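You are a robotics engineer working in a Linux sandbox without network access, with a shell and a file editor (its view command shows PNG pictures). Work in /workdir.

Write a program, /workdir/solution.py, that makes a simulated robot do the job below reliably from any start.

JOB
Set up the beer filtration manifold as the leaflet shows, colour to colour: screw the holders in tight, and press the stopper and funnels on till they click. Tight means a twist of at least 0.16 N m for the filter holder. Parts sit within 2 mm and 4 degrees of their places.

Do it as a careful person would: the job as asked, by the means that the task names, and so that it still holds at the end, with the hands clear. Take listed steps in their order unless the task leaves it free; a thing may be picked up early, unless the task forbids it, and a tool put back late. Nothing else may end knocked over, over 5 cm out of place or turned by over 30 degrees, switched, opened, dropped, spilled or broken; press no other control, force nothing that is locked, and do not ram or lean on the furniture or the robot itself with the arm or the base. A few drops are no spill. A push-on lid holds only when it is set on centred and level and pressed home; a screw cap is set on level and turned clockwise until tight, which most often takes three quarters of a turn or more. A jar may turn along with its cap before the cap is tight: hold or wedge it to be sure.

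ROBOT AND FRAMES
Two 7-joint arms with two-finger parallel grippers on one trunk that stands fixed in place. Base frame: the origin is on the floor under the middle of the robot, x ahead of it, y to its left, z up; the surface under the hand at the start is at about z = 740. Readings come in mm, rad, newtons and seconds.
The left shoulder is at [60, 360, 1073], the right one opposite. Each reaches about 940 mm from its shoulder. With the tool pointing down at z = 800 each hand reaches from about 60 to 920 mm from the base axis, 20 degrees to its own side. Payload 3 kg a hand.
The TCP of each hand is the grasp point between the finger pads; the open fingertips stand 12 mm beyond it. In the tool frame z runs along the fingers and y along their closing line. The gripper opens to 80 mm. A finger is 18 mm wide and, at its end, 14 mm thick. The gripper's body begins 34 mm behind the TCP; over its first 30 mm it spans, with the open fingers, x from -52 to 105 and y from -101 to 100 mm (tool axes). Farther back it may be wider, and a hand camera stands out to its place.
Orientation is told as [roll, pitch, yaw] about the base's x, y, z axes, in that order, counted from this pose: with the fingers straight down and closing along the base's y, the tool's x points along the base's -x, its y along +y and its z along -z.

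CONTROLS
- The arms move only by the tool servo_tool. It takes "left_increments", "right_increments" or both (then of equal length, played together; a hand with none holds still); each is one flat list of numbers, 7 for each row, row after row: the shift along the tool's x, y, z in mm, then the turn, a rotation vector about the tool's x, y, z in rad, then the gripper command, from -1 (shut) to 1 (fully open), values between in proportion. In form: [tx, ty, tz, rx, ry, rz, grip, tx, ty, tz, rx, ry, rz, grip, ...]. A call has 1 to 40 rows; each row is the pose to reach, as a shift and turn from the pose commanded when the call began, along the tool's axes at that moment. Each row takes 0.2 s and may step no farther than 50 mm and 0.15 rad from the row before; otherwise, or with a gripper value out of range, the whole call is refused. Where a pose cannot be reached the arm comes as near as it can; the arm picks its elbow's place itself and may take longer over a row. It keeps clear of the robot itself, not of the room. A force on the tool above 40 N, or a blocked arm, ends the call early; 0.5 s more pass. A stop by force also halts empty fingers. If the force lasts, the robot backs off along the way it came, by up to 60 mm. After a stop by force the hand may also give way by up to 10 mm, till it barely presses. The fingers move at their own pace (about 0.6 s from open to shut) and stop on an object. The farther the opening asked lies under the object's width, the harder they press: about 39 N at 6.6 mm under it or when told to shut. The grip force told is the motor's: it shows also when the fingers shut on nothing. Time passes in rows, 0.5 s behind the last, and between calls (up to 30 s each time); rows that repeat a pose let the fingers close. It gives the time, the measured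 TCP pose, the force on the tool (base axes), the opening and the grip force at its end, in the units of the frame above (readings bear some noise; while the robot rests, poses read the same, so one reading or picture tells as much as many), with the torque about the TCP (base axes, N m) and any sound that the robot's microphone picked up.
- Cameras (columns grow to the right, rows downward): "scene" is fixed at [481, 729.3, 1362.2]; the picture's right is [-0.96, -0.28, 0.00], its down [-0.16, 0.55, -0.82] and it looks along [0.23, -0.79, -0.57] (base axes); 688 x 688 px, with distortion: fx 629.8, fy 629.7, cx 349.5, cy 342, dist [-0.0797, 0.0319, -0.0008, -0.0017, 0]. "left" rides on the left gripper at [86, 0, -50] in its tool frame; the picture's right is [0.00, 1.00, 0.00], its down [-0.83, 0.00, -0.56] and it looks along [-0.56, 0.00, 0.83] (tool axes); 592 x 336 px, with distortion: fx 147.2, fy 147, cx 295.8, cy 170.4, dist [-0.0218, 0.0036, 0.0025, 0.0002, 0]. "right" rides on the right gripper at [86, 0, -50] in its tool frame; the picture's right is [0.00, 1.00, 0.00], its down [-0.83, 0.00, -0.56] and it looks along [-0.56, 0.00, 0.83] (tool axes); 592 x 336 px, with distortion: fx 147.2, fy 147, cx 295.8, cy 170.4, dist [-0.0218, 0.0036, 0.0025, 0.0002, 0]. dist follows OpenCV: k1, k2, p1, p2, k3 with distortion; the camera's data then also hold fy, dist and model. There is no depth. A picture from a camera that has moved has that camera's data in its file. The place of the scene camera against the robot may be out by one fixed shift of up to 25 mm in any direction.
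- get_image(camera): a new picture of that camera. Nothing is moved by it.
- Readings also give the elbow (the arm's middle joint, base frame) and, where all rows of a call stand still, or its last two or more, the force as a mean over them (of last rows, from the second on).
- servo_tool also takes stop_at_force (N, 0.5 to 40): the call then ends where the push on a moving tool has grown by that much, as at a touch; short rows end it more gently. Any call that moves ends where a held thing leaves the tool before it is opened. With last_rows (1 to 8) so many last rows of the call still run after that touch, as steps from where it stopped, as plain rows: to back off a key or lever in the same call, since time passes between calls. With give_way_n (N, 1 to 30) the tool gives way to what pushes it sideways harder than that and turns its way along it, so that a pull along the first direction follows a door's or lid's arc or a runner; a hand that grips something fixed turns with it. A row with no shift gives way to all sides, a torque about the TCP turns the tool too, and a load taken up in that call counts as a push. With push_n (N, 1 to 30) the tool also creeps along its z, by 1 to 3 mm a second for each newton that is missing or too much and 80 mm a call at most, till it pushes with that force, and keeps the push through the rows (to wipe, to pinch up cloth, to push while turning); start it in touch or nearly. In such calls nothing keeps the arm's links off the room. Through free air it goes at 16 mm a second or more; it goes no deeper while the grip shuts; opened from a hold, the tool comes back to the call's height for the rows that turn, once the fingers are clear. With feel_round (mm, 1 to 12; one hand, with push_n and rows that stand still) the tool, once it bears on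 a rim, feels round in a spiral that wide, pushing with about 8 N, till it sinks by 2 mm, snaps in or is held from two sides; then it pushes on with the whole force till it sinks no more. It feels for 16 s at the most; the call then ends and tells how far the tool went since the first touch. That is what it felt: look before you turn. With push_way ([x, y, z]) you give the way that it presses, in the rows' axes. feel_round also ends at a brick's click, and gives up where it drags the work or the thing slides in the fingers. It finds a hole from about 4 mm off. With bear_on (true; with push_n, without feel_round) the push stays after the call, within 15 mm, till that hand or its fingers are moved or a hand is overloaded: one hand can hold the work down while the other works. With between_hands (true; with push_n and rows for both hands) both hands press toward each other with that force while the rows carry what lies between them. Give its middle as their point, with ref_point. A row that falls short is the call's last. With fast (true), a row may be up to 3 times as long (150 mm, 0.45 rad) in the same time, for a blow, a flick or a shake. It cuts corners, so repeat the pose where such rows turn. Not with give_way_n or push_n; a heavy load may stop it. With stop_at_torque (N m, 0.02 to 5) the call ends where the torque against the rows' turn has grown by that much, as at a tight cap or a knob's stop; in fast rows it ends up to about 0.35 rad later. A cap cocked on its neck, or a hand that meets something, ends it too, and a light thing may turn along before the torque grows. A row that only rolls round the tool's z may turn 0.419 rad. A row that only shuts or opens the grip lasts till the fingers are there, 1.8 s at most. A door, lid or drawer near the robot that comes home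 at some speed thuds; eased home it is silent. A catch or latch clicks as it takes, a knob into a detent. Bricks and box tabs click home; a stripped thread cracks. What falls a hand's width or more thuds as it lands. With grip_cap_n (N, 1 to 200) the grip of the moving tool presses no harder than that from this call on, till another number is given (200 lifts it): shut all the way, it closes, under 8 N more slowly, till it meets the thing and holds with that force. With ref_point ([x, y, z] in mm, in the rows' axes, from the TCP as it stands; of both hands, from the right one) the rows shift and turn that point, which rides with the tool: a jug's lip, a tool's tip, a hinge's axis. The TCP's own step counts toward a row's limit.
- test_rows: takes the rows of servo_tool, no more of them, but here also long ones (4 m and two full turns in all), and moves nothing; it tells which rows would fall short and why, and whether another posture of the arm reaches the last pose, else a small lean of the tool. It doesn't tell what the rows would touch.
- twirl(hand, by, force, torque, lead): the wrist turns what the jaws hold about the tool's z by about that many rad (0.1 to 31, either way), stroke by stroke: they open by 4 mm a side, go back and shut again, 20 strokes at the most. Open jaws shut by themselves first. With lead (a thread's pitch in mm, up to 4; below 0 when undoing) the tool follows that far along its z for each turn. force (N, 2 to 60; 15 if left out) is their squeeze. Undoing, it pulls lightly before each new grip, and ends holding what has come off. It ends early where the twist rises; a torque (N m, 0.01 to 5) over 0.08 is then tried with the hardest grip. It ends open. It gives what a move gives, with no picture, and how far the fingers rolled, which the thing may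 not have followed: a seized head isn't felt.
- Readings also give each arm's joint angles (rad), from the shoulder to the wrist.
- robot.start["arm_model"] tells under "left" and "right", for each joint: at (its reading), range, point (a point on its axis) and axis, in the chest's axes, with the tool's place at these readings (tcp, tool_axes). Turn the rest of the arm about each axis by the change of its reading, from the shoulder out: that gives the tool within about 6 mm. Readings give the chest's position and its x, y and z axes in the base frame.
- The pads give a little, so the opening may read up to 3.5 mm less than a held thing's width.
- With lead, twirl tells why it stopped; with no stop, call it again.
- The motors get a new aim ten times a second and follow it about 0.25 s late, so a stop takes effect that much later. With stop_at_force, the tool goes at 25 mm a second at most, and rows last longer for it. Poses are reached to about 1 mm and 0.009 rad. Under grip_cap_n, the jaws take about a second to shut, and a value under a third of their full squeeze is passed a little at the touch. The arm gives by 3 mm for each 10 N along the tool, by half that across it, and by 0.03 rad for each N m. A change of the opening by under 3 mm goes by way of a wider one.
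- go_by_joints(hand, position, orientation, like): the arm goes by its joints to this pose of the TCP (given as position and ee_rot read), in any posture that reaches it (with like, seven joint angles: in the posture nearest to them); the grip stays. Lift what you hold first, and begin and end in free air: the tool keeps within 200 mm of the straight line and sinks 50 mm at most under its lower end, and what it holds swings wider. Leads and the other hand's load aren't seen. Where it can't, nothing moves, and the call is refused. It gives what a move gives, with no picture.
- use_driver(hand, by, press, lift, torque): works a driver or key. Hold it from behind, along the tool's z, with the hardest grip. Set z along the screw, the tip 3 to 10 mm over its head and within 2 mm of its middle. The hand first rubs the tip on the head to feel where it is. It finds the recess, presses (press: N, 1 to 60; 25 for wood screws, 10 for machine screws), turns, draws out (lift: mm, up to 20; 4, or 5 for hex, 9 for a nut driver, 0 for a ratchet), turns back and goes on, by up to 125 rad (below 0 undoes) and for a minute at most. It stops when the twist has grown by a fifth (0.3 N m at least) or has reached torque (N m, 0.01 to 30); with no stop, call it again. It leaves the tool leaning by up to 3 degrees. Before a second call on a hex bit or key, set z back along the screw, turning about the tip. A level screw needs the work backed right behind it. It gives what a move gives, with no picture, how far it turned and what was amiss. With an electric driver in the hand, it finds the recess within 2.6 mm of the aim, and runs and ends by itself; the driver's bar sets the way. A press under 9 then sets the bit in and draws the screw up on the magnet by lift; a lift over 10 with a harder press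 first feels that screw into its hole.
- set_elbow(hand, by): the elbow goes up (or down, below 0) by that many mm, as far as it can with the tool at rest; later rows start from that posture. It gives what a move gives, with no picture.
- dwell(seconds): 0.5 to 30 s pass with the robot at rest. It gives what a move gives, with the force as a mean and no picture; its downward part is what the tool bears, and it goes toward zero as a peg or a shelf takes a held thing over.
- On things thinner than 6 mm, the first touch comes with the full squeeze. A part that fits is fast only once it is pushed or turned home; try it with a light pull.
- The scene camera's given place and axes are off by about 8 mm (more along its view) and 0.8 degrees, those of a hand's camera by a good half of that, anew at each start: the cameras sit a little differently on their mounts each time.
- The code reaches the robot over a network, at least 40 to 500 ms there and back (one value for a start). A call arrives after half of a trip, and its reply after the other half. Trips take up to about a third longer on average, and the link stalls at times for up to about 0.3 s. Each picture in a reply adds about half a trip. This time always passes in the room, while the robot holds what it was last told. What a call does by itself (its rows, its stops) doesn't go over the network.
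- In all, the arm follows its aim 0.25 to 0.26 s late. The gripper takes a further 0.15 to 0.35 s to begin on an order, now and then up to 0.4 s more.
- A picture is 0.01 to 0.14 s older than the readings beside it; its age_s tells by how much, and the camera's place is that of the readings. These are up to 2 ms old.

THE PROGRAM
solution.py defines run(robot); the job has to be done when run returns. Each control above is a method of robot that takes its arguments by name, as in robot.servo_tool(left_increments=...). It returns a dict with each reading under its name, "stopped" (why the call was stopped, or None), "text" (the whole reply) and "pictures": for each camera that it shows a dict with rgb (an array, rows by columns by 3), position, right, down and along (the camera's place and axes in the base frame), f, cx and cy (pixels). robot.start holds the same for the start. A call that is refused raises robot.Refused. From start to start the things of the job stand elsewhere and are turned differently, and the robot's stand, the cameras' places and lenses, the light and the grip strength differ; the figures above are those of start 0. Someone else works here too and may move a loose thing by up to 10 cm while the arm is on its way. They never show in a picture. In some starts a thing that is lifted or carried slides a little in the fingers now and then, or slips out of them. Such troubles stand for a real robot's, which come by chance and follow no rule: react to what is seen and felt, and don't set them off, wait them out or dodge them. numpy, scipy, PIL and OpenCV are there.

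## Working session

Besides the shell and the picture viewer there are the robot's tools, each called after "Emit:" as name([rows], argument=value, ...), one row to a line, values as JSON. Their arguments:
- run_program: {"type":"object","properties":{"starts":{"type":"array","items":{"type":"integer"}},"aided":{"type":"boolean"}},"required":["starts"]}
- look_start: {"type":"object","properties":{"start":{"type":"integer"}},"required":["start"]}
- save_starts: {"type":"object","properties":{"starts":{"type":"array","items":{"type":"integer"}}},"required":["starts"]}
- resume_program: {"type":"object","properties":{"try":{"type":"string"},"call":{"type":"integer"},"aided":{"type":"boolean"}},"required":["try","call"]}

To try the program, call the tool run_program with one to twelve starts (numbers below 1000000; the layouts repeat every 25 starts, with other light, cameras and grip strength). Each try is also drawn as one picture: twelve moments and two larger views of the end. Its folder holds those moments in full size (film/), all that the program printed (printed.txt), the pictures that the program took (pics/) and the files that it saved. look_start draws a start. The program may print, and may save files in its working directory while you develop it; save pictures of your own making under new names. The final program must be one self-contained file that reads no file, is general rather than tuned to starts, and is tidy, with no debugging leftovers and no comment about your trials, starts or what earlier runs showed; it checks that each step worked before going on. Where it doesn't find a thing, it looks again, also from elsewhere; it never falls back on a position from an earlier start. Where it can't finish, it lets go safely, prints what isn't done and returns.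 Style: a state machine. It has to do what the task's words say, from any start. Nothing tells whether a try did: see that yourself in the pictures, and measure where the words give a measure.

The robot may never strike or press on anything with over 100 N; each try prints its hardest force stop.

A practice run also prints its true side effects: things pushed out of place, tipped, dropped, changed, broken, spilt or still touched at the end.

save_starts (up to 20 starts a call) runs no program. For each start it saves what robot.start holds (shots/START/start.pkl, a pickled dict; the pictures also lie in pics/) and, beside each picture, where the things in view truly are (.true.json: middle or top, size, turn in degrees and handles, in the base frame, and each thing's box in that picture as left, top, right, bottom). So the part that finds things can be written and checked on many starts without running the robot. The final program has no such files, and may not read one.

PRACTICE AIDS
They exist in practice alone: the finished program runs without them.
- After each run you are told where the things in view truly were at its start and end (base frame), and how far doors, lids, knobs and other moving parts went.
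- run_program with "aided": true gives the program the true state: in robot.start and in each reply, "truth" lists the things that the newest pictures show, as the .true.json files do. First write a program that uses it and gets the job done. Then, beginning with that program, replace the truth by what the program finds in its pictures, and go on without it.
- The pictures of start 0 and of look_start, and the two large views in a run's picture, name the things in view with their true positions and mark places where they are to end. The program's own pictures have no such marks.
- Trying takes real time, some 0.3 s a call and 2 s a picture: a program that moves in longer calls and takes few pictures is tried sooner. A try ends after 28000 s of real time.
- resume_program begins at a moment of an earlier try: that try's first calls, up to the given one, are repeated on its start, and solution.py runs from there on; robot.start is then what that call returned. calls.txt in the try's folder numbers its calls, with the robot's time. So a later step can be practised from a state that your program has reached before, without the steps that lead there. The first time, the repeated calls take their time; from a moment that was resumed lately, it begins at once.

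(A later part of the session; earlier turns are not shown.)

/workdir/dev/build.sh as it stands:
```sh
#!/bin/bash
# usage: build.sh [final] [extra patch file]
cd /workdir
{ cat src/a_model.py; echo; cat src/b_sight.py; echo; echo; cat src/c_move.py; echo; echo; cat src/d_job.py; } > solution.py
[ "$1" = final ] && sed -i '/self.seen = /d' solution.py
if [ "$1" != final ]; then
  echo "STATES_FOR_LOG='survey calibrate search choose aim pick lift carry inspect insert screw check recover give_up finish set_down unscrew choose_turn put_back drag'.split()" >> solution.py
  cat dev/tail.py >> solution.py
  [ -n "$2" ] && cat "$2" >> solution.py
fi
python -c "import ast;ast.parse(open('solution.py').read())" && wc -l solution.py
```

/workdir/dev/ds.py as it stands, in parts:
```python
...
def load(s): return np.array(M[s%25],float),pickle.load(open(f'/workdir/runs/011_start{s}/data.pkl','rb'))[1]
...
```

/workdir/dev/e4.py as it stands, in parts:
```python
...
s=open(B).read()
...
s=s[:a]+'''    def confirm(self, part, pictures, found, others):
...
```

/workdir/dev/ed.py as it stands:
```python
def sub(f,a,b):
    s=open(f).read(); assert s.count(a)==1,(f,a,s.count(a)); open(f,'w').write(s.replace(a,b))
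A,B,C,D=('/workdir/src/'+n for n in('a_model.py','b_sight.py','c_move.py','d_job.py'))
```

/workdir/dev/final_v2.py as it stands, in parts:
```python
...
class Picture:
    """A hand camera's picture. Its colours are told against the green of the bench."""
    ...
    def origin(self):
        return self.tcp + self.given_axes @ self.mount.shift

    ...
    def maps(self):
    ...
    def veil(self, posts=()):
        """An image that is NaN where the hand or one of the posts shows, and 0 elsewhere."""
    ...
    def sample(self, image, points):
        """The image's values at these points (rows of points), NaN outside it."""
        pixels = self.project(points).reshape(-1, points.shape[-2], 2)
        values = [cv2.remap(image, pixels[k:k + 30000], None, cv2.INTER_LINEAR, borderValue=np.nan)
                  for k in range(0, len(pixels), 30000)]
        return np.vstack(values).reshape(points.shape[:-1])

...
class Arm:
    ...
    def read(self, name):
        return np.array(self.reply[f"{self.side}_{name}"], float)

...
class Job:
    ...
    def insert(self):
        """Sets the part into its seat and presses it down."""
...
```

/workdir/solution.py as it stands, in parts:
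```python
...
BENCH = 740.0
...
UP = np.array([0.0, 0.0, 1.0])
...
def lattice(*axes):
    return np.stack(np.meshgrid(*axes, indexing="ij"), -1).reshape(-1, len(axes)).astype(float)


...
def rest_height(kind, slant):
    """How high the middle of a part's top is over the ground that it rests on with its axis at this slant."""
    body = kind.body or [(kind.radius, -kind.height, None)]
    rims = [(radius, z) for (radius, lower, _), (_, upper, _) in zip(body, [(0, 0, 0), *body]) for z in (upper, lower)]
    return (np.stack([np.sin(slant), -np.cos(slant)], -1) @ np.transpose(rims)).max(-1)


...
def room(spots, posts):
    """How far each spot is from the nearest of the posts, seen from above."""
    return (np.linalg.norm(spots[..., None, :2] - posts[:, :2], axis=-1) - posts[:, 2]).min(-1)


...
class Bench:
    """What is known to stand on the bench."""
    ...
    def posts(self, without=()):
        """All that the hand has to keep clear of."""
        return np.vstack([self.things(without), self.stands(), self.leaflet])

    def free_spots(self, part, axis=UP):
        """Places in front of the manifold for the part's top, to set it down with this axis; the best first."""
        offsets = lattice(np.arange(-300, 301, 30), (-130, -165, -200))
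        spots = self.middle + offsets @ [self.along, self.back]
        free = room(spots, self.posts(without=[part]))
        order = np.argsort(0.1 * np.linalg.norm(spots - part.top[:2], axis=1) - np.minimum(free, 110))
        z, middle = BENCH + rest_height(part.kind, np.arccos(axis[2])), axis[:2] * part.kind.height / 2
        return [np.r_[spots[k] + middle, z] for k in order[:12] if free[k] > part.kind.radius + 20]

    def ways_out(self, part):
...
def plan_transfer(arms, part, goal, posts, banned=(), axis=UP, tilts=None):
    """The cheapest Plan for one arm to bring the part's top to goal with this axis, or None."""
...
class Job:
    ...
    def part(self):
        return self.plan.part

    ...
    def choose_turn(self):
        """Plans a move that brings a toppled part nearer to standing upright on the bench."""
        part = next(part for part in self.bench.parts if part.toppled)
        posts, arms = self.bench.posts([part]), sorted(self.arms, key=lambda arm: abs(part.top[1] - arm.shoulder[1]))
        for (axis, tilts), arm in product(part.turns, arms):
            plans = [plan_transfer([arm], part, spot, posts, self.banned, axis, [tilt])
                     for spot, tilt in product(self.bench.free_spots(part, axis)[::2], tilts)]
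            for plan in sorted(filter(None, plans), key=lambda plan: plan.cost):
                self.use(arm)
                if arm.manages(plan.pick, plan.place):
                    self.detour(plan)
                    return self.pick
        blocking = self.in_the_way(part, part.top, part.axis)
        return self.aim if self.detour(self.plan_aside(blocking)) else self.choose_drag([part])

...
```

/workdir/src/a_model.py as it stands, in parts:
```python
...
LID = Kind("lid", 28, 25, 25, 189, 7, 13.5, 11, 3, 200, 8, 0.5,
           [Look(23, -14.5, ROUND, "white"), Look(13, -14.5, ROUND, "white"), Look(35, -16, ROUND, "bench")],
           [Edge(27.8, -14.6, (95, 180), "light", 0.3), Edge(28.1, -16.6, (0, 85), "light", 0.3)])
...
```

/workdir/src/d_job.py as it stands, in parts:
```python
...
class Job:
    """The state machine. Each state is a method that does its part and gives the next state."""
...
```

View /workdir/runs/037_start14/film.png

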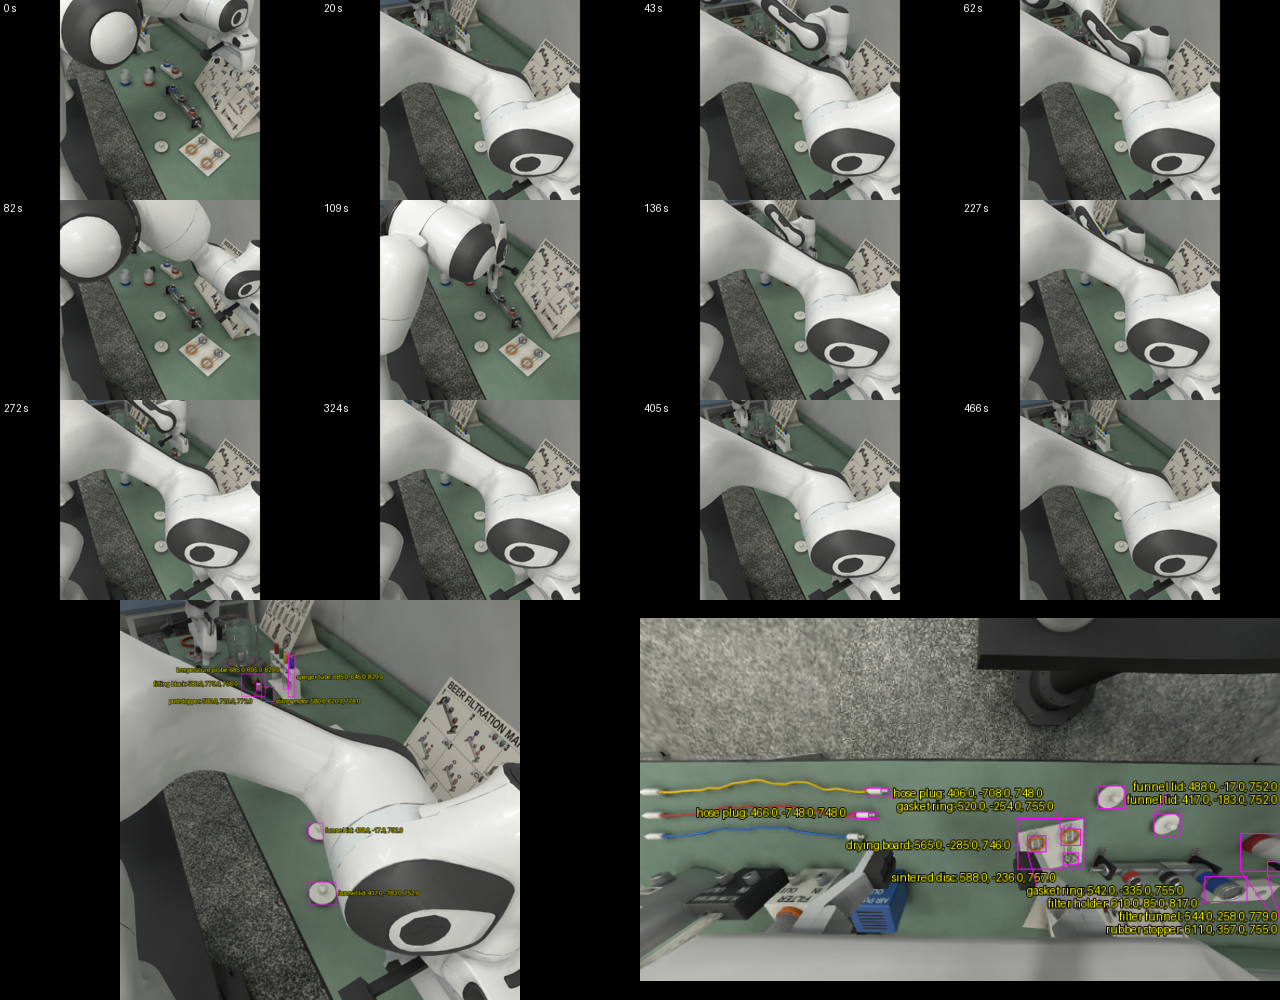

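```bash
cd /workdir && for d in runs/0{11,12,13,14,17,18,19,25,26,27,28,29,30,31,32,33,34,35,36,37}_start*; do n=$(grep -c "left the tool" $d/printed.txt 2>/dev/null); [ "$n" != 0 ] && [ -n "$n" ] && echo "$d $n: $(grep -v 'on purpose' $d/printed.txt | cut -c1-70 | tr '\n' '|' | cut -c1-330)"; done; ls runs | wc -l
```

```text
runs/013_start9 2: carry: the left arm was stopped: stopped in row 10 (left hand): the he|carry: the right arm was stopped: stopped in row 8 (right hand): the h|The manifold is set up.|
runs/014_start11 1: carry: the right arm was stopped: stopped in row 8 (right hand): the h|pick: the gasket has moved|pick: the fingers missed the gasket|pick: the fingers missed the gasket|pick: the fingers missed the gasket|pick: the fingers missed the gasket|pick: the fingers missed the gasket|pick: the fingers missed the gasket|pick: the finger
runs/014_start12 1: carry: the right arm was stopped: stopped in row 8 (right hand): the h|pick: the fingers missed the disc|pick: the fingers missed the disc|pick: the fingers missed the disc|pick: the fingers missed the disc|pick: the fingers missed the disc|pick: the fingers missed the disc|pick: the fingers missed the disc|pick: the fingers mis
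runs/014_start16 1: carry: the left arm was stopped: stopped in row 8 (left hand): the hel|The manifold is set up.|
runs/014_start21 1: carry: the left arm was stopped: stopped in row 12 (left hand): the he|The manifold is set up.|
runs/017_start10 1: carry: the left arm was stopped: stopped in row 9 (left hand): the hel|inspect: the blue funnel can't be made out|inspect: the blue funnel can't be made out|not found: blue funnel|Not done: funnel at the blue port, funnel at the red port, lid at the |
runs/018_start1 2: carry: the right arm was stopped: stopped in row 6 (right hand): the h|carry: the left arm was stopped: stopped in row 7 (left hand): the hel|inspect: the red funnel can't be made out|inspect: the red funnel can't be made out|not found: red funnel|Not done: funnel at the red port, lid at the blue port, lid at the red|
runs/019_start11 1: carry: the right arm was stopped: stopped in row 6 (right hand): the h|The manifold is set up.|
runs/019_start15 2: carry: the right arm was stopped: stopped in row 6 (right hand): the h|carry: the left arm was stopped: stopped in row 7 (left hand): the hel|inspect: the blue funnel can't be made out|not found: blue funnel|Not done: funnel at the blue port, funnel at the red port, lid at the |
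runs/025_start21 1: pick: the stopper has gone|carry: the right arm was stopped: stopped in row 16 (right hand): the |The manifold is set up.|
runs/025_start9 1: carry: the right arm was stopped: stopped in row 10 (right hand): the |The manifold is set up.|
runs/026_start24 2: pick: the fingers missed the stopper|inspect: the stopper can't be made out|carry: the right arm was stopped: stopped in row 7 (right hand): the h|lift: the right arm was stopped: stopped in row 8 (right hand): the he|search: the right arm was stopped: stopped in row 1 (right hand): the |search: the right arm was stopped: stoppe
runs/031_start14 1: check: the gasket sits +2.6 mm off its height|carry: the right arm was stopped: stopped in row 3 (right hand): the h|The manifold is set up.|
runs/033_start213 1: carry: the right arm was stopped: stopped in row 16 (right hand): the |The manifold is set up.|
runs/033_start221 1: lift: the disc didn't come up|carry: the right arm was stopped: stopped in row 7 (right hand): the h|The manifold is set up.|
runs/034_start20 1: lift: the left arm was stopped: stopped in row 10 (left hand): the hel|Not done: funnel at the red port, lid at the blue port, lid at the red|
runs/035_start16 1: carry: the left arm was stopped: stopped in row 18 (left hand): the he|aim: the red funnel isn't where it was|inspect: the lid can't be made out|The manifold is set up.|
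runs/035_start9 1: carry: the right arm was stopped: stopped in row 10 (right hand): the |The manifold is set up.|
runs/037_start14 2: carry: the left arm was stopped: stopped in row 17 (left hand): the he|carry: the right arm was stopped: stopped in row 24 (right hand): the |search can't go on: not found: red holder|Not done: holder at the red port, stopper at the black port, funnel at|
130
```

```bash
cd /workdir && cat > dev/w1.py <<'EOF'
import pickle, sys, numpy as np
sys.path.insert(0,'/workdir/dev')
exec(open('/workdir/dev/final_v2.py').read())
import glob
for f in ['037_start14','037_start2','037_start5','037_start9']:
    D=pickle.load(open(f'/workdir/runs/{f}/data.pkl','rb'))
    d=[d for d in D if d['middle'] is not None][-1]; mid=d['middle']
    out=[]
    for e in D[:45]:
        class M: pass
        m=M(); m.shift=e['shift']; m.turn=e['turn']
        p=Picture(e['shot'],m,e['tcp'],e['tool'],e['width'])
        if abs(p.origin[0]-mid[0]+170)>200 or p.origin[2]<950: continue
        xs=np.arange(-400,400,4.); ys=p.origin[1]+np.arange(-100,100,5.)
        pts=np.stack(np.broadcast_arrays(mid[0]+xs[:,None],ys[None],740.),-1)
        g=np.nanmean(p.sample(p.maps['bench']+p.veil(),pts),1)
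        k=np.where(g>0.6)[0]
        if len(k): out.append((xs[k[0]],xs[k[-1]]))
    print(f,mid,out[:8])
EOF
OMP_NUM_THREADS=1 python dev/w1.py 2>/dev/null
```

```text
037_start14 [610.10930357 -10.00659077] [(np.float64(-264.0), np.float64(372.0)), (np.float64(-264.0), np.float64(156.0)), (np.float64(-264.0), np.float64(384.0)), (np.float64(-264.0), np.float64(120.0)), (np.float64(-136.0), np.float64(396.0)), (np.float64(-112.0), np.float64(140.0)), (np.float64(-132.0), np.float64(396.0)), (np.float64(-112.0), np.float64(140.0))]
037_start2 [659.9081084   40.13151795] [(np.float64(-136.0), np.float64(396.0)), (np.float64(-108.0), np.float64(180.0))]
037_start5 [609.97468071  39.98093868] [(np.float64(-112.0), np.float64(216.0)), (np.float64(-72.0), np.float64(216.0))]
037_start9 [560.05588776 -59.99876165] []
```

```bash
cd /workdir/dev && cat > e6.py <<'EOF'
from ed import *
sub(B, """        \"\"\"Places in front of the manifold for the part's top, to set it down with this axis; the best first.\"\"\"
        offsets = lattice(np.arange(-300, 301, 30), (-130, -165, -200))
        spots = self.middle + offsets @ [self.along, self.back]
        free = room(spots, self.posts(without=[part]))
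        order = np.argsort(0.1 * np.linalg.norm(spots - part.top[:2], axis=1) - np.minimum(free, 110))
        z, middle = BENCH + rest_height(part.kind, np.arccos(axis[2])), axis[:2] * part.kind.height / 2
        return [np.r_[spots[k] + middle, z] for k in order[:12] if free[k] > part.kind.radius + 20]
""", """        \"\"\"Places for the part's top, to set it down with this axis: first those near by, open and far from the edge.\"\"\"
        offsets = lattice(np.arange(-300, 301, 30), np.arange(-200, 11, 35))
        spots = self.middle + offsets @ [self.along, self.back]
        free, by_edge = room(spots, self.posts(without=[part])), np.maximum(0, -120 - offsets[:, 1])
        order = np.argsort(0.1 * np.linalg.norm(spots - part.top[:2], axis=1) + 0.7 * by_edge - np.minimum(free, 100))
        z, middle = BENCH + rest_height(part.kind, np.arccos(axis[2])), axis[:2] * part.kind.height / 2
        return [np.r_[spots[k] + middle, z] for k in order[:16] if free[k] > part.kind.radius + 20]
""")
sub(D, """            plans = [plan_transfer([arm], part, spot, posts, self.banned, axis, [tilt])
                     for spot, tilt in product(self.bench.free_spots(part, axis)[::2], tilts)]
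            for plan in sorted(filter(None, plans), key=lambda plan: plan.cost):
""", """            spots = enumerate(self.bench.free_spots(part, axis)[::2])
            plans = [(rank, plan_transfer([arm], part, spot, posts, self.banned, axis, [tilt]))
                     for (rank, spot), tilt in product(spots, tilts)]
            for _, plan in sorted((pair for pair in plans if pair[1]), key=lambda pair: 2 * pair[0] + pair[1].cost):
""")
EOF
python e6.py && cd .. && dev/build.sh dev && cat > dev/w2.py <<'EOF'
import pickle, sys, numpy as np
exec(open('/workdir/solution.py').read().split('# ======== development tail')[0])
np.set_printoptions(precision=0, suppress=True, linewidth=200)
for f in ['037_start14','037_start2','037_start5','037_start9']:
    D=pickle.load(open(f'/workdir/runs/{f}/data.pkl','rb'))
    for d in [d for d in D if d['state']=='inspect'][2::3]:
        b=Bench(); b.middle=d['middle']; b.bearing=d['bearing']
        for p,(n,c,top,port),(fallen,axis,stand,ls) in zip(b.parts,d['tops'],d['flags']):
            p.top,p.port,p.fallen,p.axis,p.stand=top,port,fallen,axis,stand
        p=next(p for p in b.parts if p.axis is None); 
        for q in b.parts:
            if q.axis is None: q.axis=UP
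        print(f,p,p.top[:2]-b.middle,[ (s[:2]-b.middle).round().astype(int).tolist() for s in b.free_spots(p)[::2]])
EOF
OMP_NUM_THREADS=1 python dev/w2.py
```

```text
1639 solution.py
037_start14 red holder [ 77. 209.] [[10, 210], [-130, 180], [-95, 180], [10, 240], [-165, 150], [10, 300], [10, 270], [-25, 180]]
037_start2 stopper [-216.   41.] [[-95, 210], [-130, 180], [-95, 270], [-130, 270], [-60, 210], [-130, -150], [-95, 300], [-165, 180]]
037_start2 red funnel [95.  3.] [[-95, 210], [-130, -30], [-130, 180], [-60, 210], [-130, -60], [-130, 270], [-25, -240], [-95, 180]]
037_start2 red funnel [ 94. -58.] [[-130, -30], [-95, 240], [-130, -60], [-95, -30], [-25, -240], [-60, 210], [-95, -180], [-60, -210]]
037_start2 red funnel [ 98. -78.] [[-130, -30], [-95, 240], [-25, -240], [-95, -30], [-130, 210], [-95, -180], [-60, 210], [-130, 270]]
037_start2 red funnel [-200. -150.] [[-130, -30], [-130, -150], [-165, -150], [-130, -90], [-95, 210], [-165, -90], [-95, 240], [-165, -60]]
037_start5 red funnel [43. 12.] [[-130, 0], [-130, -30], [-130, -60], [-95, -30], [-130, 150], [-130, -90], [-165, 0], [-165, -30]]
037_start5 red funnel [ 72. -42.] [[-130, -30], [-130, 30], [-95, -30], [-95, 30], [-130, -90], [-130, 90], [-165, -60], [-95, -60]]
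037_start5 red funnel [118.  10.] [[-130, 0], [-130, -30], [-130, -60], [-95, -30], [-130, 150], [-130, -90], [-165, 0], [-165, -30]]
037_start5 red funnel [-195.   30.] [[-130, 30], [-130, -30], [-130, -60], [-95, -30], [-165, 30], [-165, 0], [-130, 90], [-165, 90]]
037_start5 red funnel [-230.   60.] [[-130, 30], [-130, -30], [-130, -60], [-95, 30], [-95, -30], [-165, 30], [-95, 0], [-165, 120]]
037_start5 red funnel [-165.   30.] [[-130, 30], [-130, -30], [-130, -60], [-95, -30], [-95, 0], [-165, 0], [-130, 90], [-165, 90]]
037_start9 red funnel [ 85. -84.] [[-130, -30], [-130, -180], [-130, -60], [-130, 180], [-130, 60], [-130, 210], [-95, 270], [-95, -180]]
037_start9 red funnel [ 116. -103.] [[-130, -30], [-130, 0], [-130, -60], [-130, 180], [-130, -210], [-130, 60], [-130, 210], [-95, 270]]
037_start9 red funnel [115. -45.] [[-130, -30], [-130, 30], [-130, 180], [-130, -60], [-130, 210], [-130, 60], [-130, 240], [-95, 210]]
037_start9 red funnel [120.  12.] [[-130, 0], [-130, -30], [-130, 180], [-130, -180], [-130, 240], [-130, 60], [-130, -60], [-95, 30]]
037_start9 red funnel [112.  73.] [[-95, 300], [-130, 0], [-130, -30], [-130, 210], [-95, 210], [-95, 240], [-130, 60], [-95, 30]]
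037_start9 red funnel [107. 109.] [[-95, 300], [-130, 180], [-130, 210], [-130, 240], [-130, 270], [-95, 240], [-130, 60], [-130, -180]]
037_start9 red funnel [-130.  270.] [[-95, 300], [-95, 270], [-130, 300], [-130, 180], [-95, 210], [-130, 150], [-130, 0], [-165, 300]]
```

```bash
cd /workdir && sed -i 's/np.arange(-200, 11, 35)/np.arange(-200, -59, 35)/' src/b_sight.py && cat dev/p_drop.py; echo ------; tail -3 dev/p_cur.py; dev/sum.sh 037
```

```text
# dev patch: drop parts on purpose after the lift, with a random side step
_rng = np.random.default_rng(int(time.time() * 1000) % 100000)
_lift0 = Job.lift; _dropped = []
def _lift(self):
    nxt = _lift0(self)
    key = (self.steps[0][0].name, self.steps[0][1])
    if self.port and self.part.kind.name in DROP and _dropped.count(key) < DROP[self.part.kind.name]:
        _dropped.append(key); a = self.arm; along = max(0, _rng.uniform(*ALONG))
        if along:
            _, yaw, tilt = self.plan.place
            way = plan_way(a, holding(self.grip, self.plan.goal + (self.part.kind.entry + 14) * UP, yaw, tilt), self.hand(), self.bench.posts())
            a.move(way[0], 15); a.move(way[0].toward(way[1], along), 15)
        else:
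            a.move(a.pose.shifted(np.r_[_rng.uniform(-1, 1, 2) * SIDE, _rng.uniform(*DZ)]), 15)
        a.set_fingers(self.part.kind.width + 8); a.set_fingers(0); a.reply['stopped'] = 'drop'; a.rest(); a.reply['stopped'] = 'drop'
        t = _true(self.part.kind, a.position)
        _log('   DROPPED', self.part, '%.2f' % along, a.position, t and (t['centre'], t['tilt'])); raise Trouble('dropped on purpose')
    return nxt
_lift.__name__ = 'lift'; Job.lift = _lift
------
    return nxt
_lift.__name__ = 'lift'; Job.lift = _lift
DROP = {'holder': 1, 'stopper': 1, 'funnel': 1}; SIDE = 1; DZ = (0, 90); ALONG = (-1, -0.5)
== /workdir/runs/037_start14/log.txt
   !! Trouble the left arm was stopped: stopped in row 17 (left hand): the held thing left the tool; the commanded pose is now the measured one
   seen red holder 0.74 at [686.  199.2 740.1] [[-0.0, -0.0, -1.0]] true-d [ 0.  -0.2] top-d 45.9 tilt 180 [686.0, 199.0, 763.0] cd [-0.   0.2  0.1]
   plan red holder right c49.3 pick [686.  197.1 765.5] y1.57 t-0.54 place [408.1 110.  769.1] y3.14 t0.83
   !! Trouble the right arm was stopped: stopped in row 24 (right hand): the held thing left the tool; the commanded pose is now the measured one
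   !! Stuck not found: red holder
[give_up] t439 #209 red holder  right
failed tests 1
== /workdir/runs/037_start2/log.txt
   !! Trouble the fingers missed the stopper
   seen stopper 0.78 at [499.8  68.5 769.4] [[0.0, 0.0, 1.0]] true-d [0.2 0.5] top-d 0.6 tilt 0 [500.0, 69.0, 755.0] cd [-0.2 -0.5 -0.6]
   DROPPED red funnel Pose(position=array([732.7,  31. , 835. ]), yaw=1.57, tilt=-0.8)
   seen red funnel 0.81 at [763.6 -24.9 767.6] [[0.12, -0.99, -0.01]] true-d [-4.6 37.9] top-d 37.4 tilt 91 [759.0, 13.0, 768.0] cd [ 0.1  0.9 -0.1]
   plan red funnel right c8.7 pick [760.    6.1 807.8] y0.31 t0.00 place [760.  -63.9 807.8] y0.31 t0.00
[drag] t716 #268 red funnel  left
   seen red funnel 0.85 at [763.3 -85.3 768. ] [[0.14, -0.99, 0.0]] true-d [-5.3 37.3] top-d 34.0 tilt 91 [758.0, -48.0, 767.0] cd [-0.3  1.3  1. ]
   plan red funnel right c4.0 pick [758.8 -54.4 808. ] y0.16 t0.00 place [765.3 -78.5 808. ] y0.16 t0.00
[drag] t829 #317 red funnel  right
   seen red funnel 0.82 at [ 767.9 -106.6  768. ] [[0.15, -0.99, -0.0]] true-d [-5.9 38.6] top-d 34.0 tilt 91 [762.0, -68.0, 767.0] cd [ 0.1 -0.   1. ]
   plan red funnel right c57.5 pick [765.6 -91.2 771.7] y1.72 t-0.37 place [ 463.  -107.8  802.4] y0.63 t1.20
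   seen red funnel 0.67 at [ 460.  -110.8  818.8] [[0.0, 0.0, 1.0]] true-d [ 0.  -0.2] top-d -0.8 tilt 0 [460.0, -111.0, 779.0] cd [-0.   0.2  0.8]
[finish] t1049 #406 red funnel red right
failed tests 
== /workdir/runs/037_start5/log.txt
   DROPPED red funnel Pose(position=array([671.6,  43. , 835. ]), yaw=1.57, tilt=-0.8)
   seen red funnel 0.80 at [653.6 -16.1 770.8] [[-0.01, -1.0, 0.04]] true-d [ 1.4 37.1] top-d 37.2 tilt 91 [655.0, 21.0, 768.0] cd [-1.1  1.8  1.4]
   plan red funnel right c5.4 pick [653.8  15.  809.7] y0.94 t0.00 place [688.8 -45.6 809.7] y0.94 t0.00
[drag] t602 #231 red funnel  left
   seen red funnel 0.83 at [680.7 -69.  766.7] [[-0.0, -1.0, -0.02]] true-d [ 0.3 38. ] top-d 40.3 tilt 91 [681.0, -31.0, 767.0] cd [-0.2  1.   0.6]
   plan red funnel right c3.1 pick [680.7 -37.8 807.4] y0.31 t0.00 place [730.2  11.7 807.4] y0.31 t0.00
[drag] t712 #280 red funnel  right
   seen red funnel 0.85 at [727.6 -19.1 766.7] [[0.01, -1.0, -0.02]] true-d [-0.6 37.1] top-d 40.3 tilt 91 [727.0, 18.0, 767.0] cd [0.4 1.9 0.5]
   plan red funnel right c18.2 pick [727.5  -2.1 771. ] y1.58 t0.00 place [467.   70.3 771. ] y3.14 t0.00
   seen red funnel 0.82 at [486.   70.3 768. ] [[1.0, -0.01, -0.0]] true-d [-38.   -0.3] top-d 39.0 tilt 91 [448.0, 70.0, 767.0] cd [-1.   0.5  1. ]
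   plan red funnel left c4.7 pick [469.   70.4 772. ] y-0.01 t-0.00 place [432.1 100.3 772. ] y0.00 t0.00
   seen red funnel 0.85 at [448.8 100.5 767.5] [[1.0, 0.01, -0.01]] true-d [-38.8  -0.5] top-d 39.5 tilt 91 [410.0, 100.0, 767.0] cd [-0.2  0.2  0.8]
   plan red funnel left c41.1 pick [434.  100.4 771. ] y-3.14 t-0.58 place [448.2  69.2 803.2] y-0.31 t1.00
   seen red funnel 0.74 at [443.9  70.3 818.8] [[0.0, 0.0, 1.0]] true-d [ 0.1 -0.3] top-d -0.8 tilt 0 [444.0, 70.0, 779.0] cd [-0.1  0.3  0.8]
[finish] t1130 #451 red funnel red left
failed tests 
== /workdir/runs/037_start9/log.txt
   FEEL ['the left tool went since the first touch: [0.0, 0.0, 0.0]']
   DROPPED red funnel Pose(position=array([ 645.5, -127.5,  835. ]), yaw=-1.57, tilt=-0.8)
   seen red funnel 0.85 at [648.  -74.6 767. ] [[0.03, 1.0, -0.02]] true-d [ -2.  -38.4] top-d 39.0 tilt 91 [646.0, -113.0, 768.0] cd [ 0.7 -0.6 -0.3]
   plan red funnel right c3.0 pick [ 646.9 -105.8  807.5] y0.16 t0.00 place [ 664.6 -123.5  807.5] y0.16 t0.00
[drag] t616 #262 red funnel  right
   seen red funnel 0.83 at [675.  -93.5 767.7] [[0.01, 1.0, -0.0]] true-d [ -1.  -37.5] top-d 34.3 tilt 91 [674.0, -131.0, 767.0] cd [ 0.8 -1.5  0.9]
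   plan red funnel right c2.7 pick [ 674.8 -124.7  807.9] y0.16 t0.00 place [674.8 -54.7 807.9] y0.16 t0.00
[drag] t681 #294 red funnel  right
   seen red funnel 0.76 at [674.3 -35.7 767.6] [[-0.03, 1.0, -0.01]] true-d [  1.7 -39.3] top-d 34.4 tilt 91 [676.0, -75.0, 767.0] cd [-0.5  0.3  0.9]
   plan red funnel right c3.5 pick [675.3 -66.9 807.8] y0.31 t0.00 place [675.3   3.1 807.8] y0.31 t0.00
[drag] t776 #341 red funnel  right
   seen red funnel 0.78 at [679.   21.4 766.9] [[-0.03, 1.0, -0.02]] true-d [  1.  -38.4] top-d 35.1 tilt 91 [680.0, -17.0, 767.0] cd [ 0.3 -0.6  0.7]
   plan red funnel right c12.5 pick [679.   -9.1 809.7] y-0.63 t0.30 place [660.9  58.6 809.7] y-0.63 t0.30
[drag] t872 #391 red funnel  right
   seen red funnel 0.78 at [664.5  80.9 768.4] [[-0.11, 0.99, 0.0]] true-d [  4.5 -37.9] top-d 33.6 tilt 91 [669.0, 43.0, 767.0] cd [-0.3 -0.9  1.2]
   plan red funnel left c8.0 pick [667.8  49.9 808.2] y-0.31 t0.00 place [656.2  93.4 808.2] y-0.31 t0.00
[drag] t976 #440 red funnel  right
   seen red funnel 0.84 at [655.7 116.6 768.4] [[-0.16, 0.99, 0.0]] true-d [  5.3 -37.6] top-d 33.6 tilt 91 [661.0, 79.0, 767.0] cd [ 1.  -0.9  1.2]
   plan red funnel left c47.0 pick [658.2 101.3 772. ] y-1.41 t-0.37 place [433.8 209.5 802.4] y-0.16 t1.20
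   seen red funnel 0.74 at [427.5 208.5 818.6] [[0.0, 0.0, 1.0]] true-d [ 0.5 -0.5] top-d -0.6 tilt 0 [428.0, 208.0, 779.0] cd [-0.5  0.5  0.6]
[finish] t1208 #552 red funnel red left
failed tests 
```

```bash
cd /workdir && cp dev/p_drop.py dev/p_cur.py && cat >> dev/p_cur.py <<'EOF'
DROP = {'holder': 1, 'stopper': 1, 'funnel': 1}; SIDE = 1; DZ = (0, 90); ALONG = (0.02, 0.7)
_choose0 = Job.choose
def _choose(self):
    return self.finish if self.steps[0][0] is LID else _choose0(self)
_choose.__name__ = 'choose'; Job.choose = _choose
EOF
dev/build.sh dev dev/p_cur.py
```

```text
1663 solution.py
```

Emit:
run_program(starts=[14,1,7,10,15,19], aided=true)

```text
start 14: the program ran to its end; ended at 1110 s after 538 calls; force stops 0; side effects: none; picture: runs/038_start14/film.png
truly, at the start (base frame, mm): sintered disc middle [588.0, -236.0, 757.0], turned -75.0 degrees; gasket ring middle [520.0, -254.0, 755.0], turned -75.0 degrees; funnel lid middle [417.0, -183.0, 752.0], turned 61.0 degrees; sintered disc middle [610.0, -317.0, 757.0], turned -75.0 degrees; gasket ring middle [542.0, -335.0, 755.0], turned -75.0 degrees; funnel lid middle [488.0, -17.0, 752.0], turned 2.0 degrees; filter holder middle [705.0, 350.0, 769.0], turned -82.0 degrees; filter funnel middle [421.0, 316.0, 779.0], turned -164.0 degrees; filter holder middle [717.0, 261.0, 769.0], turned -82.0 degrees; filter funnel middle [544.0, 258.0, 779.0], turned -168.0 degrees; rubber stopper middle [611.0, 357.0, 755.0], turned -175.0 degrees; manifold leaflet middle [839.0, -85.0, 873.0], turned -98.0 degrees; drying board middle [565.0, -285.0, 746.0], turned -75.0 degrees; socket block middle [711.0, 306.0, 752.0], turned -82.0 degrees
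truly, at the end (base frame, mm): sintered disc middle [588.0, -236.0, 757.0], turned -75.0 degrees; gasket ring middle [520.0, -254.0, 755.0], turned -75.0 degrees; funnel lid middle [417.0, -183.0, 752.0], turned 61.0 degrees; sintered disc middle [610.0, -317.0, 757.0], turned -75.0 degrees; gasket ring middle [542.0, -335.0, 755.0], turned -75.0 degrees; funnel lid middle [488.0, -17.0, 752.0], turned 2.0 degrees; filter holder middle [610.0, 85.0, 817.0], turned -97.0 degrees; filter funnel middle [421.0, 316.0, 779.0], turned -164.0 degrees; filter holder middle [480.0, 139.0, 763.0], turned -90.0 degrees; filter funnel middle [544.0, 258.0, 779.0], turned -168.0 degrees; rubber stopper middle [611.0, 357.0, 755.0], turned -175.0 degrees; air filter middle [465.0, 595.0, 769.0], turned -90.0 degrees; air filter middle [465.0, 650.0, 769.0], turned -90.0 degrees; spacer sleeve middle [465.0, 695.0, 762.0], turned -90.0 degrees; hose plug middle [406.0, -708.0, 748.0], turned 0.0 degrees; stirrer motor middle [580.0, 620.0, 778.0], turned -90.0 degrees
lift: dropped on purpose
lift: dropped on purpose
lift: the red holder didn't come up
Not done: holder at the red port, stopper at the black port, disc at the blue port, disc at the red port, gasket at the blue port, gasket at the red port, funnel at the blue port, funnel at the red port, lid at the blue port, lid at the red port

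start 1: the program ran to its end; ended at 976 s after 511 calls; force stops 0; side effects: none; picture: runs/038_start1/film.png
truly, at the start (base frame, mm): sintered disc middle [452.0, -185.0, 757.0], turned -88.0 degrees; gasket ring middle [382.0, -187.0, 755.0], turned -88.0 degrees; funnel lid middle [275.0, 22.0, 752.0], turned 62.0 degrees; sintered disc middle [455.0, -268.0, 757.0], turned -88.0 degrees; gasket ring middle [385.0, -271.0, 755.0], turned -88.0 degrees; funnel lid middle [293.0, -172.0, 752.0], turned 18.0 degrees; filter holder middle [471.0, 382.0, 769.0], turned -68.0 degrees; filter funnel middle [396.0, 147.0, 779.0], turned 144.0 degrees; filter holder middle [505.0, 298.0, 769.0], turned -68.0 degrees; filter funnel middle [378.0, 276.0, 779.0], turned -27.0 degrees; rubber stopper middle [411.0, -79.0, 755.0], turned -127.0 degrees; drying board middle [418.0, -228.0, 746.0], turned -88.0 degrees; socket block middle [488.0, 340.0, 752.0], turned -68.0 degrees; manifold leaflet middle [769.0, 154.0, 873.0], turned -84.0 degrees
truly, at the end (base frame, mm): sintered disc middle [452.0, -185.0, 757.0], turned -88.0 degrees; gasket ring middle [382.0, -187.0, 755.0], turned -88.0 degrees; funnel lid middle [275.0, 22.0, 752.0], turned 62.0 degrees; sintered disc middle [455.0, -268.0, 757.0], turned -88.0 degrees; gasket ring middle [385.0, -271.0, 755.0], turned -88.0 degrees; funnel lid middle [293.0, -172.0, 752.0], turned 18.0 degrees; filter holder middle [379.0, -50.0, 763.0], turned -89.0 degrees; filter funnel middle [396.0, 147.0, 779.0], turned 144.0 degrees; filter holder middle [506.0, 299.0, 769.0], turned -67.0 degrees; filter funnel middle [378.0, 276.0, 779.0], turned -27.0 degrees; rubber stopper middle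 [381.0, 40.0, 755.0], turned -172.0 degrees; hose plug middle [306.0, -658.0, 748.0], turned 0.0 degrees; hose plug middle [366.0, -698.0, 748.0], turned 0.0 degrees; socket block middle [488.0, 340.0, 752.0], turned -68.0 degrees; drying board middle [418.0, -228.0, 746.0], turned -88.0 degrees
lift: dropped on purpose
carry: the left arm was stopped: stopped in row 10 (left hand): the held thing left the tool; the commanded pose is now the measured one
Not done: holder at the blue port, holder at the red port, stopper at the black port, disc at the blue port, disc at the red port, gasket at the blue port, gasket at the red port, funnel at the blue port, funnel at the red port, lid at the blue port, lid at the red port

start 7: the program ran to its end; ended at 294 s after 125 calls; force stops 0; side effects: none; picture: runs/038_start7/film.png
truly, at the start (base frame, mm): sintered disc middle [627.0, -288.0, 757.0], turned -81.0 degrees; gasket ring middle [558.0, -299.0, 755.0], turned -81.0 degrees; funnel lid middle [507.0, -10.0, 752.0], turned 169.0 degrees; sintered disc middle [640.0, -371.0, 757.0], turned -81.0 degrees; gasket ring middle [571.0, -382.0, 755.0], turned -81.0 degrees; funnel lid middle [417.0, -377.0, 752.0], turned 38.0 degrees; filter holder middle [652.0, 292.0, 769.0], turned -70.0 degrees; filter funnel middle [398.0, 337.0, 779.0], turned 88.0 degrees; filter holder middle [683.0, 207.0, 769.0], turned -70.0 degrees; filter funnel middle [676.0, -24.0, 779.0], turned -104.0 degrees; rubber stopper middle [417.0, -78.0, 755.0], turned 138.0 degrees; socket block middle [667.0, 250.0, 752.0], turned -70.0 degrees; drying board middle [599.0, -335.0, 746.0], turned -81.0 degrees; manifold leaflet middle [870.0, -53.0, 873.0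], turned -83.0 degrees
truly, at the end (base frame, mm): sintered disc middle [627.0, -288.0, 757.0], turned -81.0 degrees; gasket ring middle [558.0, -299.0, 755.0], turned -81.0 degrees; funnel lid middle [507.0, -10.0, 752.0], turned 169.0 degrees; sintered disc middle [640.0, -371.0, 757.0], turned -81.0 degrees; gasket ring middle [571.0, -382.0, 755.0], turned -81.0 degrees; funnel lid middle [417.0, -377.0, 752.0], turned 38.0 degrees; filter holder middle [633.0, 199.0, 764.0], turned -79.0 degrees; filter funnel middle [398.0, 337.0, 779.0], turned 88.0 degrees; filter holder middle [683.0, 207.0, 769.0], turned -70.0 degrees; filter funnel middle [676.0, -24.0, 779.0], turned -104.0 degrees; rubber stopper middle [417.0, -78.0, 755.0], turned 138.0 degrees; air filter middle [465.0, 595.0, 769.0], turned -90.0 degrees; air filter middle [465.0, 650.0, 769.0], turned -90.0 degrees; spacer sleeve middle [465.0, 695.0, 762.0], turned -90.0 degrees; hose plug middle [406.0, -708.0, 748.0], turned 0.0 degrees; stirrer motor middle [580.0, 620.0, 778.0], turned -90.0 degrees
lift: dropped on purpose
search can't go on: not found: blue holder, lid
Not done: holder at the blue port, holder at the red port, stopper at the black port, disc at the blue port, disc at the red port, gasket at the blue port, gasket at the red port, funnel at the blue port, funnel at the red port, lid at the blue port, lid at the red port

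start 10: the program ran to its end; ended at 2174 s after 974 calls; force stops 0; side effects: none; picture: runs/038_start10/film.png
truly, at the start (base frame, mm): sintered disc middle [716.0, -218.0, 757.0], turned -86.0 degrees; gasket ring middle [646.0, -224.0, 755.0], turned -86.0 degrees; funnel lid middle [525.0, -234.0, 752.0], turned 76.0 degrees; sintered disc middle [722.0, -302.0, 757.0], turned -86.0 degrees; gasket ring middle [653.0, -307.0, 755.0], turned -86.0 degrees; funnel lid middle [767.0, -120.0, 752.0], turned -158.0 degrees; filter holder middle [723.0, 384.0, 769.0], turned -123.0 degrees; filter funnel middle [522.0, 314.0, 779.0], turned -162.0 degrees; filter holder middle [674.0, 308.0, 769.0], turned -123.0 degrees; filter funnel middle [719.0, 79.0, 779.0], turned -83.0 degrees; rubber stopper middle [791.0, -30.0, 755.0], turned -112.0 degrees; socket block middle [698.0, 346.0, 752.0], turned -123.0 degrees; drying board middle [684.0, -263.0, 746.0], turned -86.0 degrees
truly, at the end (base frame, mm): sintered disc middle [660.0, -55.0, 841.0], turned -86.0 degrees; gasket ring middle [660.0, -55.0, 843.0], turned -86.0 degrees; funnel lid middle [525.0, -234.0, 752.0], turned 76.0 degrees; funnel lid middle [553.0, -6.0, 752.0], turned 148.0 degrees; filter holder middle [660.0, 135.0, 817.0], turned -131.0 degrees; filter funnel middle [660.0, 135.0, 872.0], turned -106.0 degrees; filter holder middle [660.0, -55.0, 817.0], turned 75.0 degrees; filter funnel middle [660.0, -55.0, 872.0], turned 87.0 degrees; rubber stopper middle [660.0, 40.0, 813.0], turned -56.0 degrees; drying board middle [684.0, -263.0, 746.0], turned -86.0 degrees
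lift: dropped on purpose
lift: dropped on purpose
lift: dropped on purpose
lift: dropped on purpose
lift: dropped on purpose
carry: the right arm was stopped: stopped in row 23 (right hand): the held thing left the tool; the commanded pose is now the measured one
The manifold is set up.

start 15: the program ran to its end; ended at 1092 s after 533 calls; force stops 0; side effects: none; picture: runs/038_start15/film.png
truly, at the start (base frame, mm): sintered disc middle [628.0, -222.0, 757.0], turned -109.0 degrees; gasket ring middle [562.0, -199.0, 755.0], turned -109.0 degrees; funnel lid middle [556.0, -65.0, 752.0], turned 167.0 degrees; sintered disc middle [601.0, -302.0, 757.0], turned -109.0 degrees; gasket ring middle [535.0, -279.0, 755.0], turned -109.0 degrees; funnel lid middle [523.0, 105.0, 752.0], turned 176.0 degrees; filter holder middle [748.0, 428.0, 769.0], turned -68.0 degrees; filter funnel middle [424.0, 126.0, 779.0], turned -19.0 degrees; filter holder middle [781.0, 344.0, 769.0], turned -68.0 degrees; filter funnel middle [747.0, 158.0, 779.0], turned -75.0 degrees; rubber stopper middle [783.0, -43.0, 755.0], turned -72.0 degrees; drying board middle [581.0, -251.0, 746.0], turned -109.0 degrees
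truly, at the end (base frame, mm): sintered disc middle [628.0, -222.0, 757.0], turned -109.0 degrees; gasket ring middle [562.0, -199.0, 755.0], turned -109.0 degrees; funnel lid middle [556.0, -65.0, 752.0], turned 167.0 degrees; sintered disc middle [601.0, -302.0, 757.0], turned -109.0 degrees; gasket ring middle [535.0, -279.0, 755.0], turned -109.0 degrees; funnel lid middle [523.0, 105.0, 752.0], turned 176.0 degrees; filter holder middle [660.0, 185.0, 817.0], turned -73.0 degrees; filter funnel middle [424.0, 126.0, 779.0], turned -19.0 degrees; filter holder middle [529.0, 229.0, 763.0], turned -89.0 degrees; filter funnel middle [601.0, 329.0, 779.0], turned -66.0 degrees; rubber stopper middle [783.0, -43.0, 755.0], turned -72.0 degrees; hose plug middle [456.0, -608.0, 748.0], turned 0.0 degrees; hose plug middle [516.0, -648.0, 748.0], turned 0.0 degrees; air filter middle [515.0, 695.0, 769.0], turned -90.0 degrees; air filter middle [515.0, 750.0, 769.0], turned -90.0 degrees; spacer sleeve middle [515.0, 795.0, 762.0], turned -90.0 degrees
lift: dropped on purpose
lift: dropped on purpose
carry: the left arm was stopped: stopped in row 9 (left hand): the held thing left the tool; the commanded pose is now the measured one
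Not done: holder at the red port, stopper at the black port, disc at the blue port, disc at the red port, gasket at the blue port, gasket at the red port, funnel at the blue port, funnel at the red port, lid at the blue port, lid at the red port

start 19: the program ran to its end; ended at 905 s after 463 calls; force stops 0; side effects: none; picture: runs/038_start19/film.png
truly, at the start (base frame, mm): sintered disc middle [551.0, -199.0, 757.0], turned -82.0 degrees; gasket ring middle [482.0, -208.0, 755.0], turned -82.0 degrees; funnel lid middle [424.0, 4.0, 752.0], turned 141.0 degrees; sintered disc middle [562.0, -282.0, 757.0], turned -82.0 degrees; gasket ring middle [493.0, -291.0, 755.0], turned -82.0 degrees; funnel lid middle [676.0, 52.0, 752.0], turned 99.0 degrees; filter holder middle [612.0, 428.0, 769.0], turned -98.0 degrees; filter funnel middle [568.0, 55.0, 779.0], turned -111.0 degrees; filter holder middle [599.0, 339.0, 769.0], turned -98.0 degrees; filter funnel middle [413.0, 291.0, 779.0], turned -149.0 degrees; rubber stopper middle [486.0, 487.0, 755.0], turned -88.0 degrees; drying board middle [522.0, -245.0, 746.0], turned -82.0 degrees; socket block middle [605.0, 384.0, 752.0], turned -98.0 degrees; manifold leaflet middle [877.0, 24.0, 873.0], turned -86.0 degrees; air filter middle [465.0, 695.0, 769.0], turned -90.0 degrees
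truly, at the end (base frame, mm): sintered disc middle [551.0, -199.0, 757.0], turned -82.0 degrees; gasket ring middle [482.0, -208.0, 755.0], turned -82.0 degrees; funnel lid middle [424.0, 4.0, 752.0], turned 141.0 degrees; sintered disc middle [562.0, -282.0, 757.0], turned -82.0 degrees; gasket ring middle [493.0, -291.0, 755.0], turned -82.0 degrees; funnel lid middle [676.0, 52.0, 752.0], turned 99.0 degrees; filter holder middle [479.0, 148.0, 763.0], turned 92.0 degrees; filter funnel middle [568.0, 55.0, 779.0], turned -111.0 degrees; filter holder middle [598.0, 340.0, 769.0], turned -99.0 degrees; filter funnel middle [413.0, 291.0, 779.0], turned -149.0 degrees; rubber stopper middle [486.0, 487.0, 755.0], turned -88.0 degrees; hose plug middle [406.0, -608.0, 748.0], turned 0.0 degrees; hose plug middle [466.0, -648.0, 748.0], turned 0.0 degrees; air filter middle [465.0, 695.0, 769.0], turned -90.0 degrees; air filter middle [465.0, 750.0, 769.0], turned -90.0 degrees; stirrer motor middle [580.0, 720.0, 778.0], turned -90.0 degrees
lift: dropped on purpose
Not done: holder at the blue port, holder at the red port, stopper at the black port, disc at the blue port, disc at the red port, gasket at the blue port, gasket at the red port, funnel at the blue port, funnel at the red port, lid at the blue port, lid at the red port
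```

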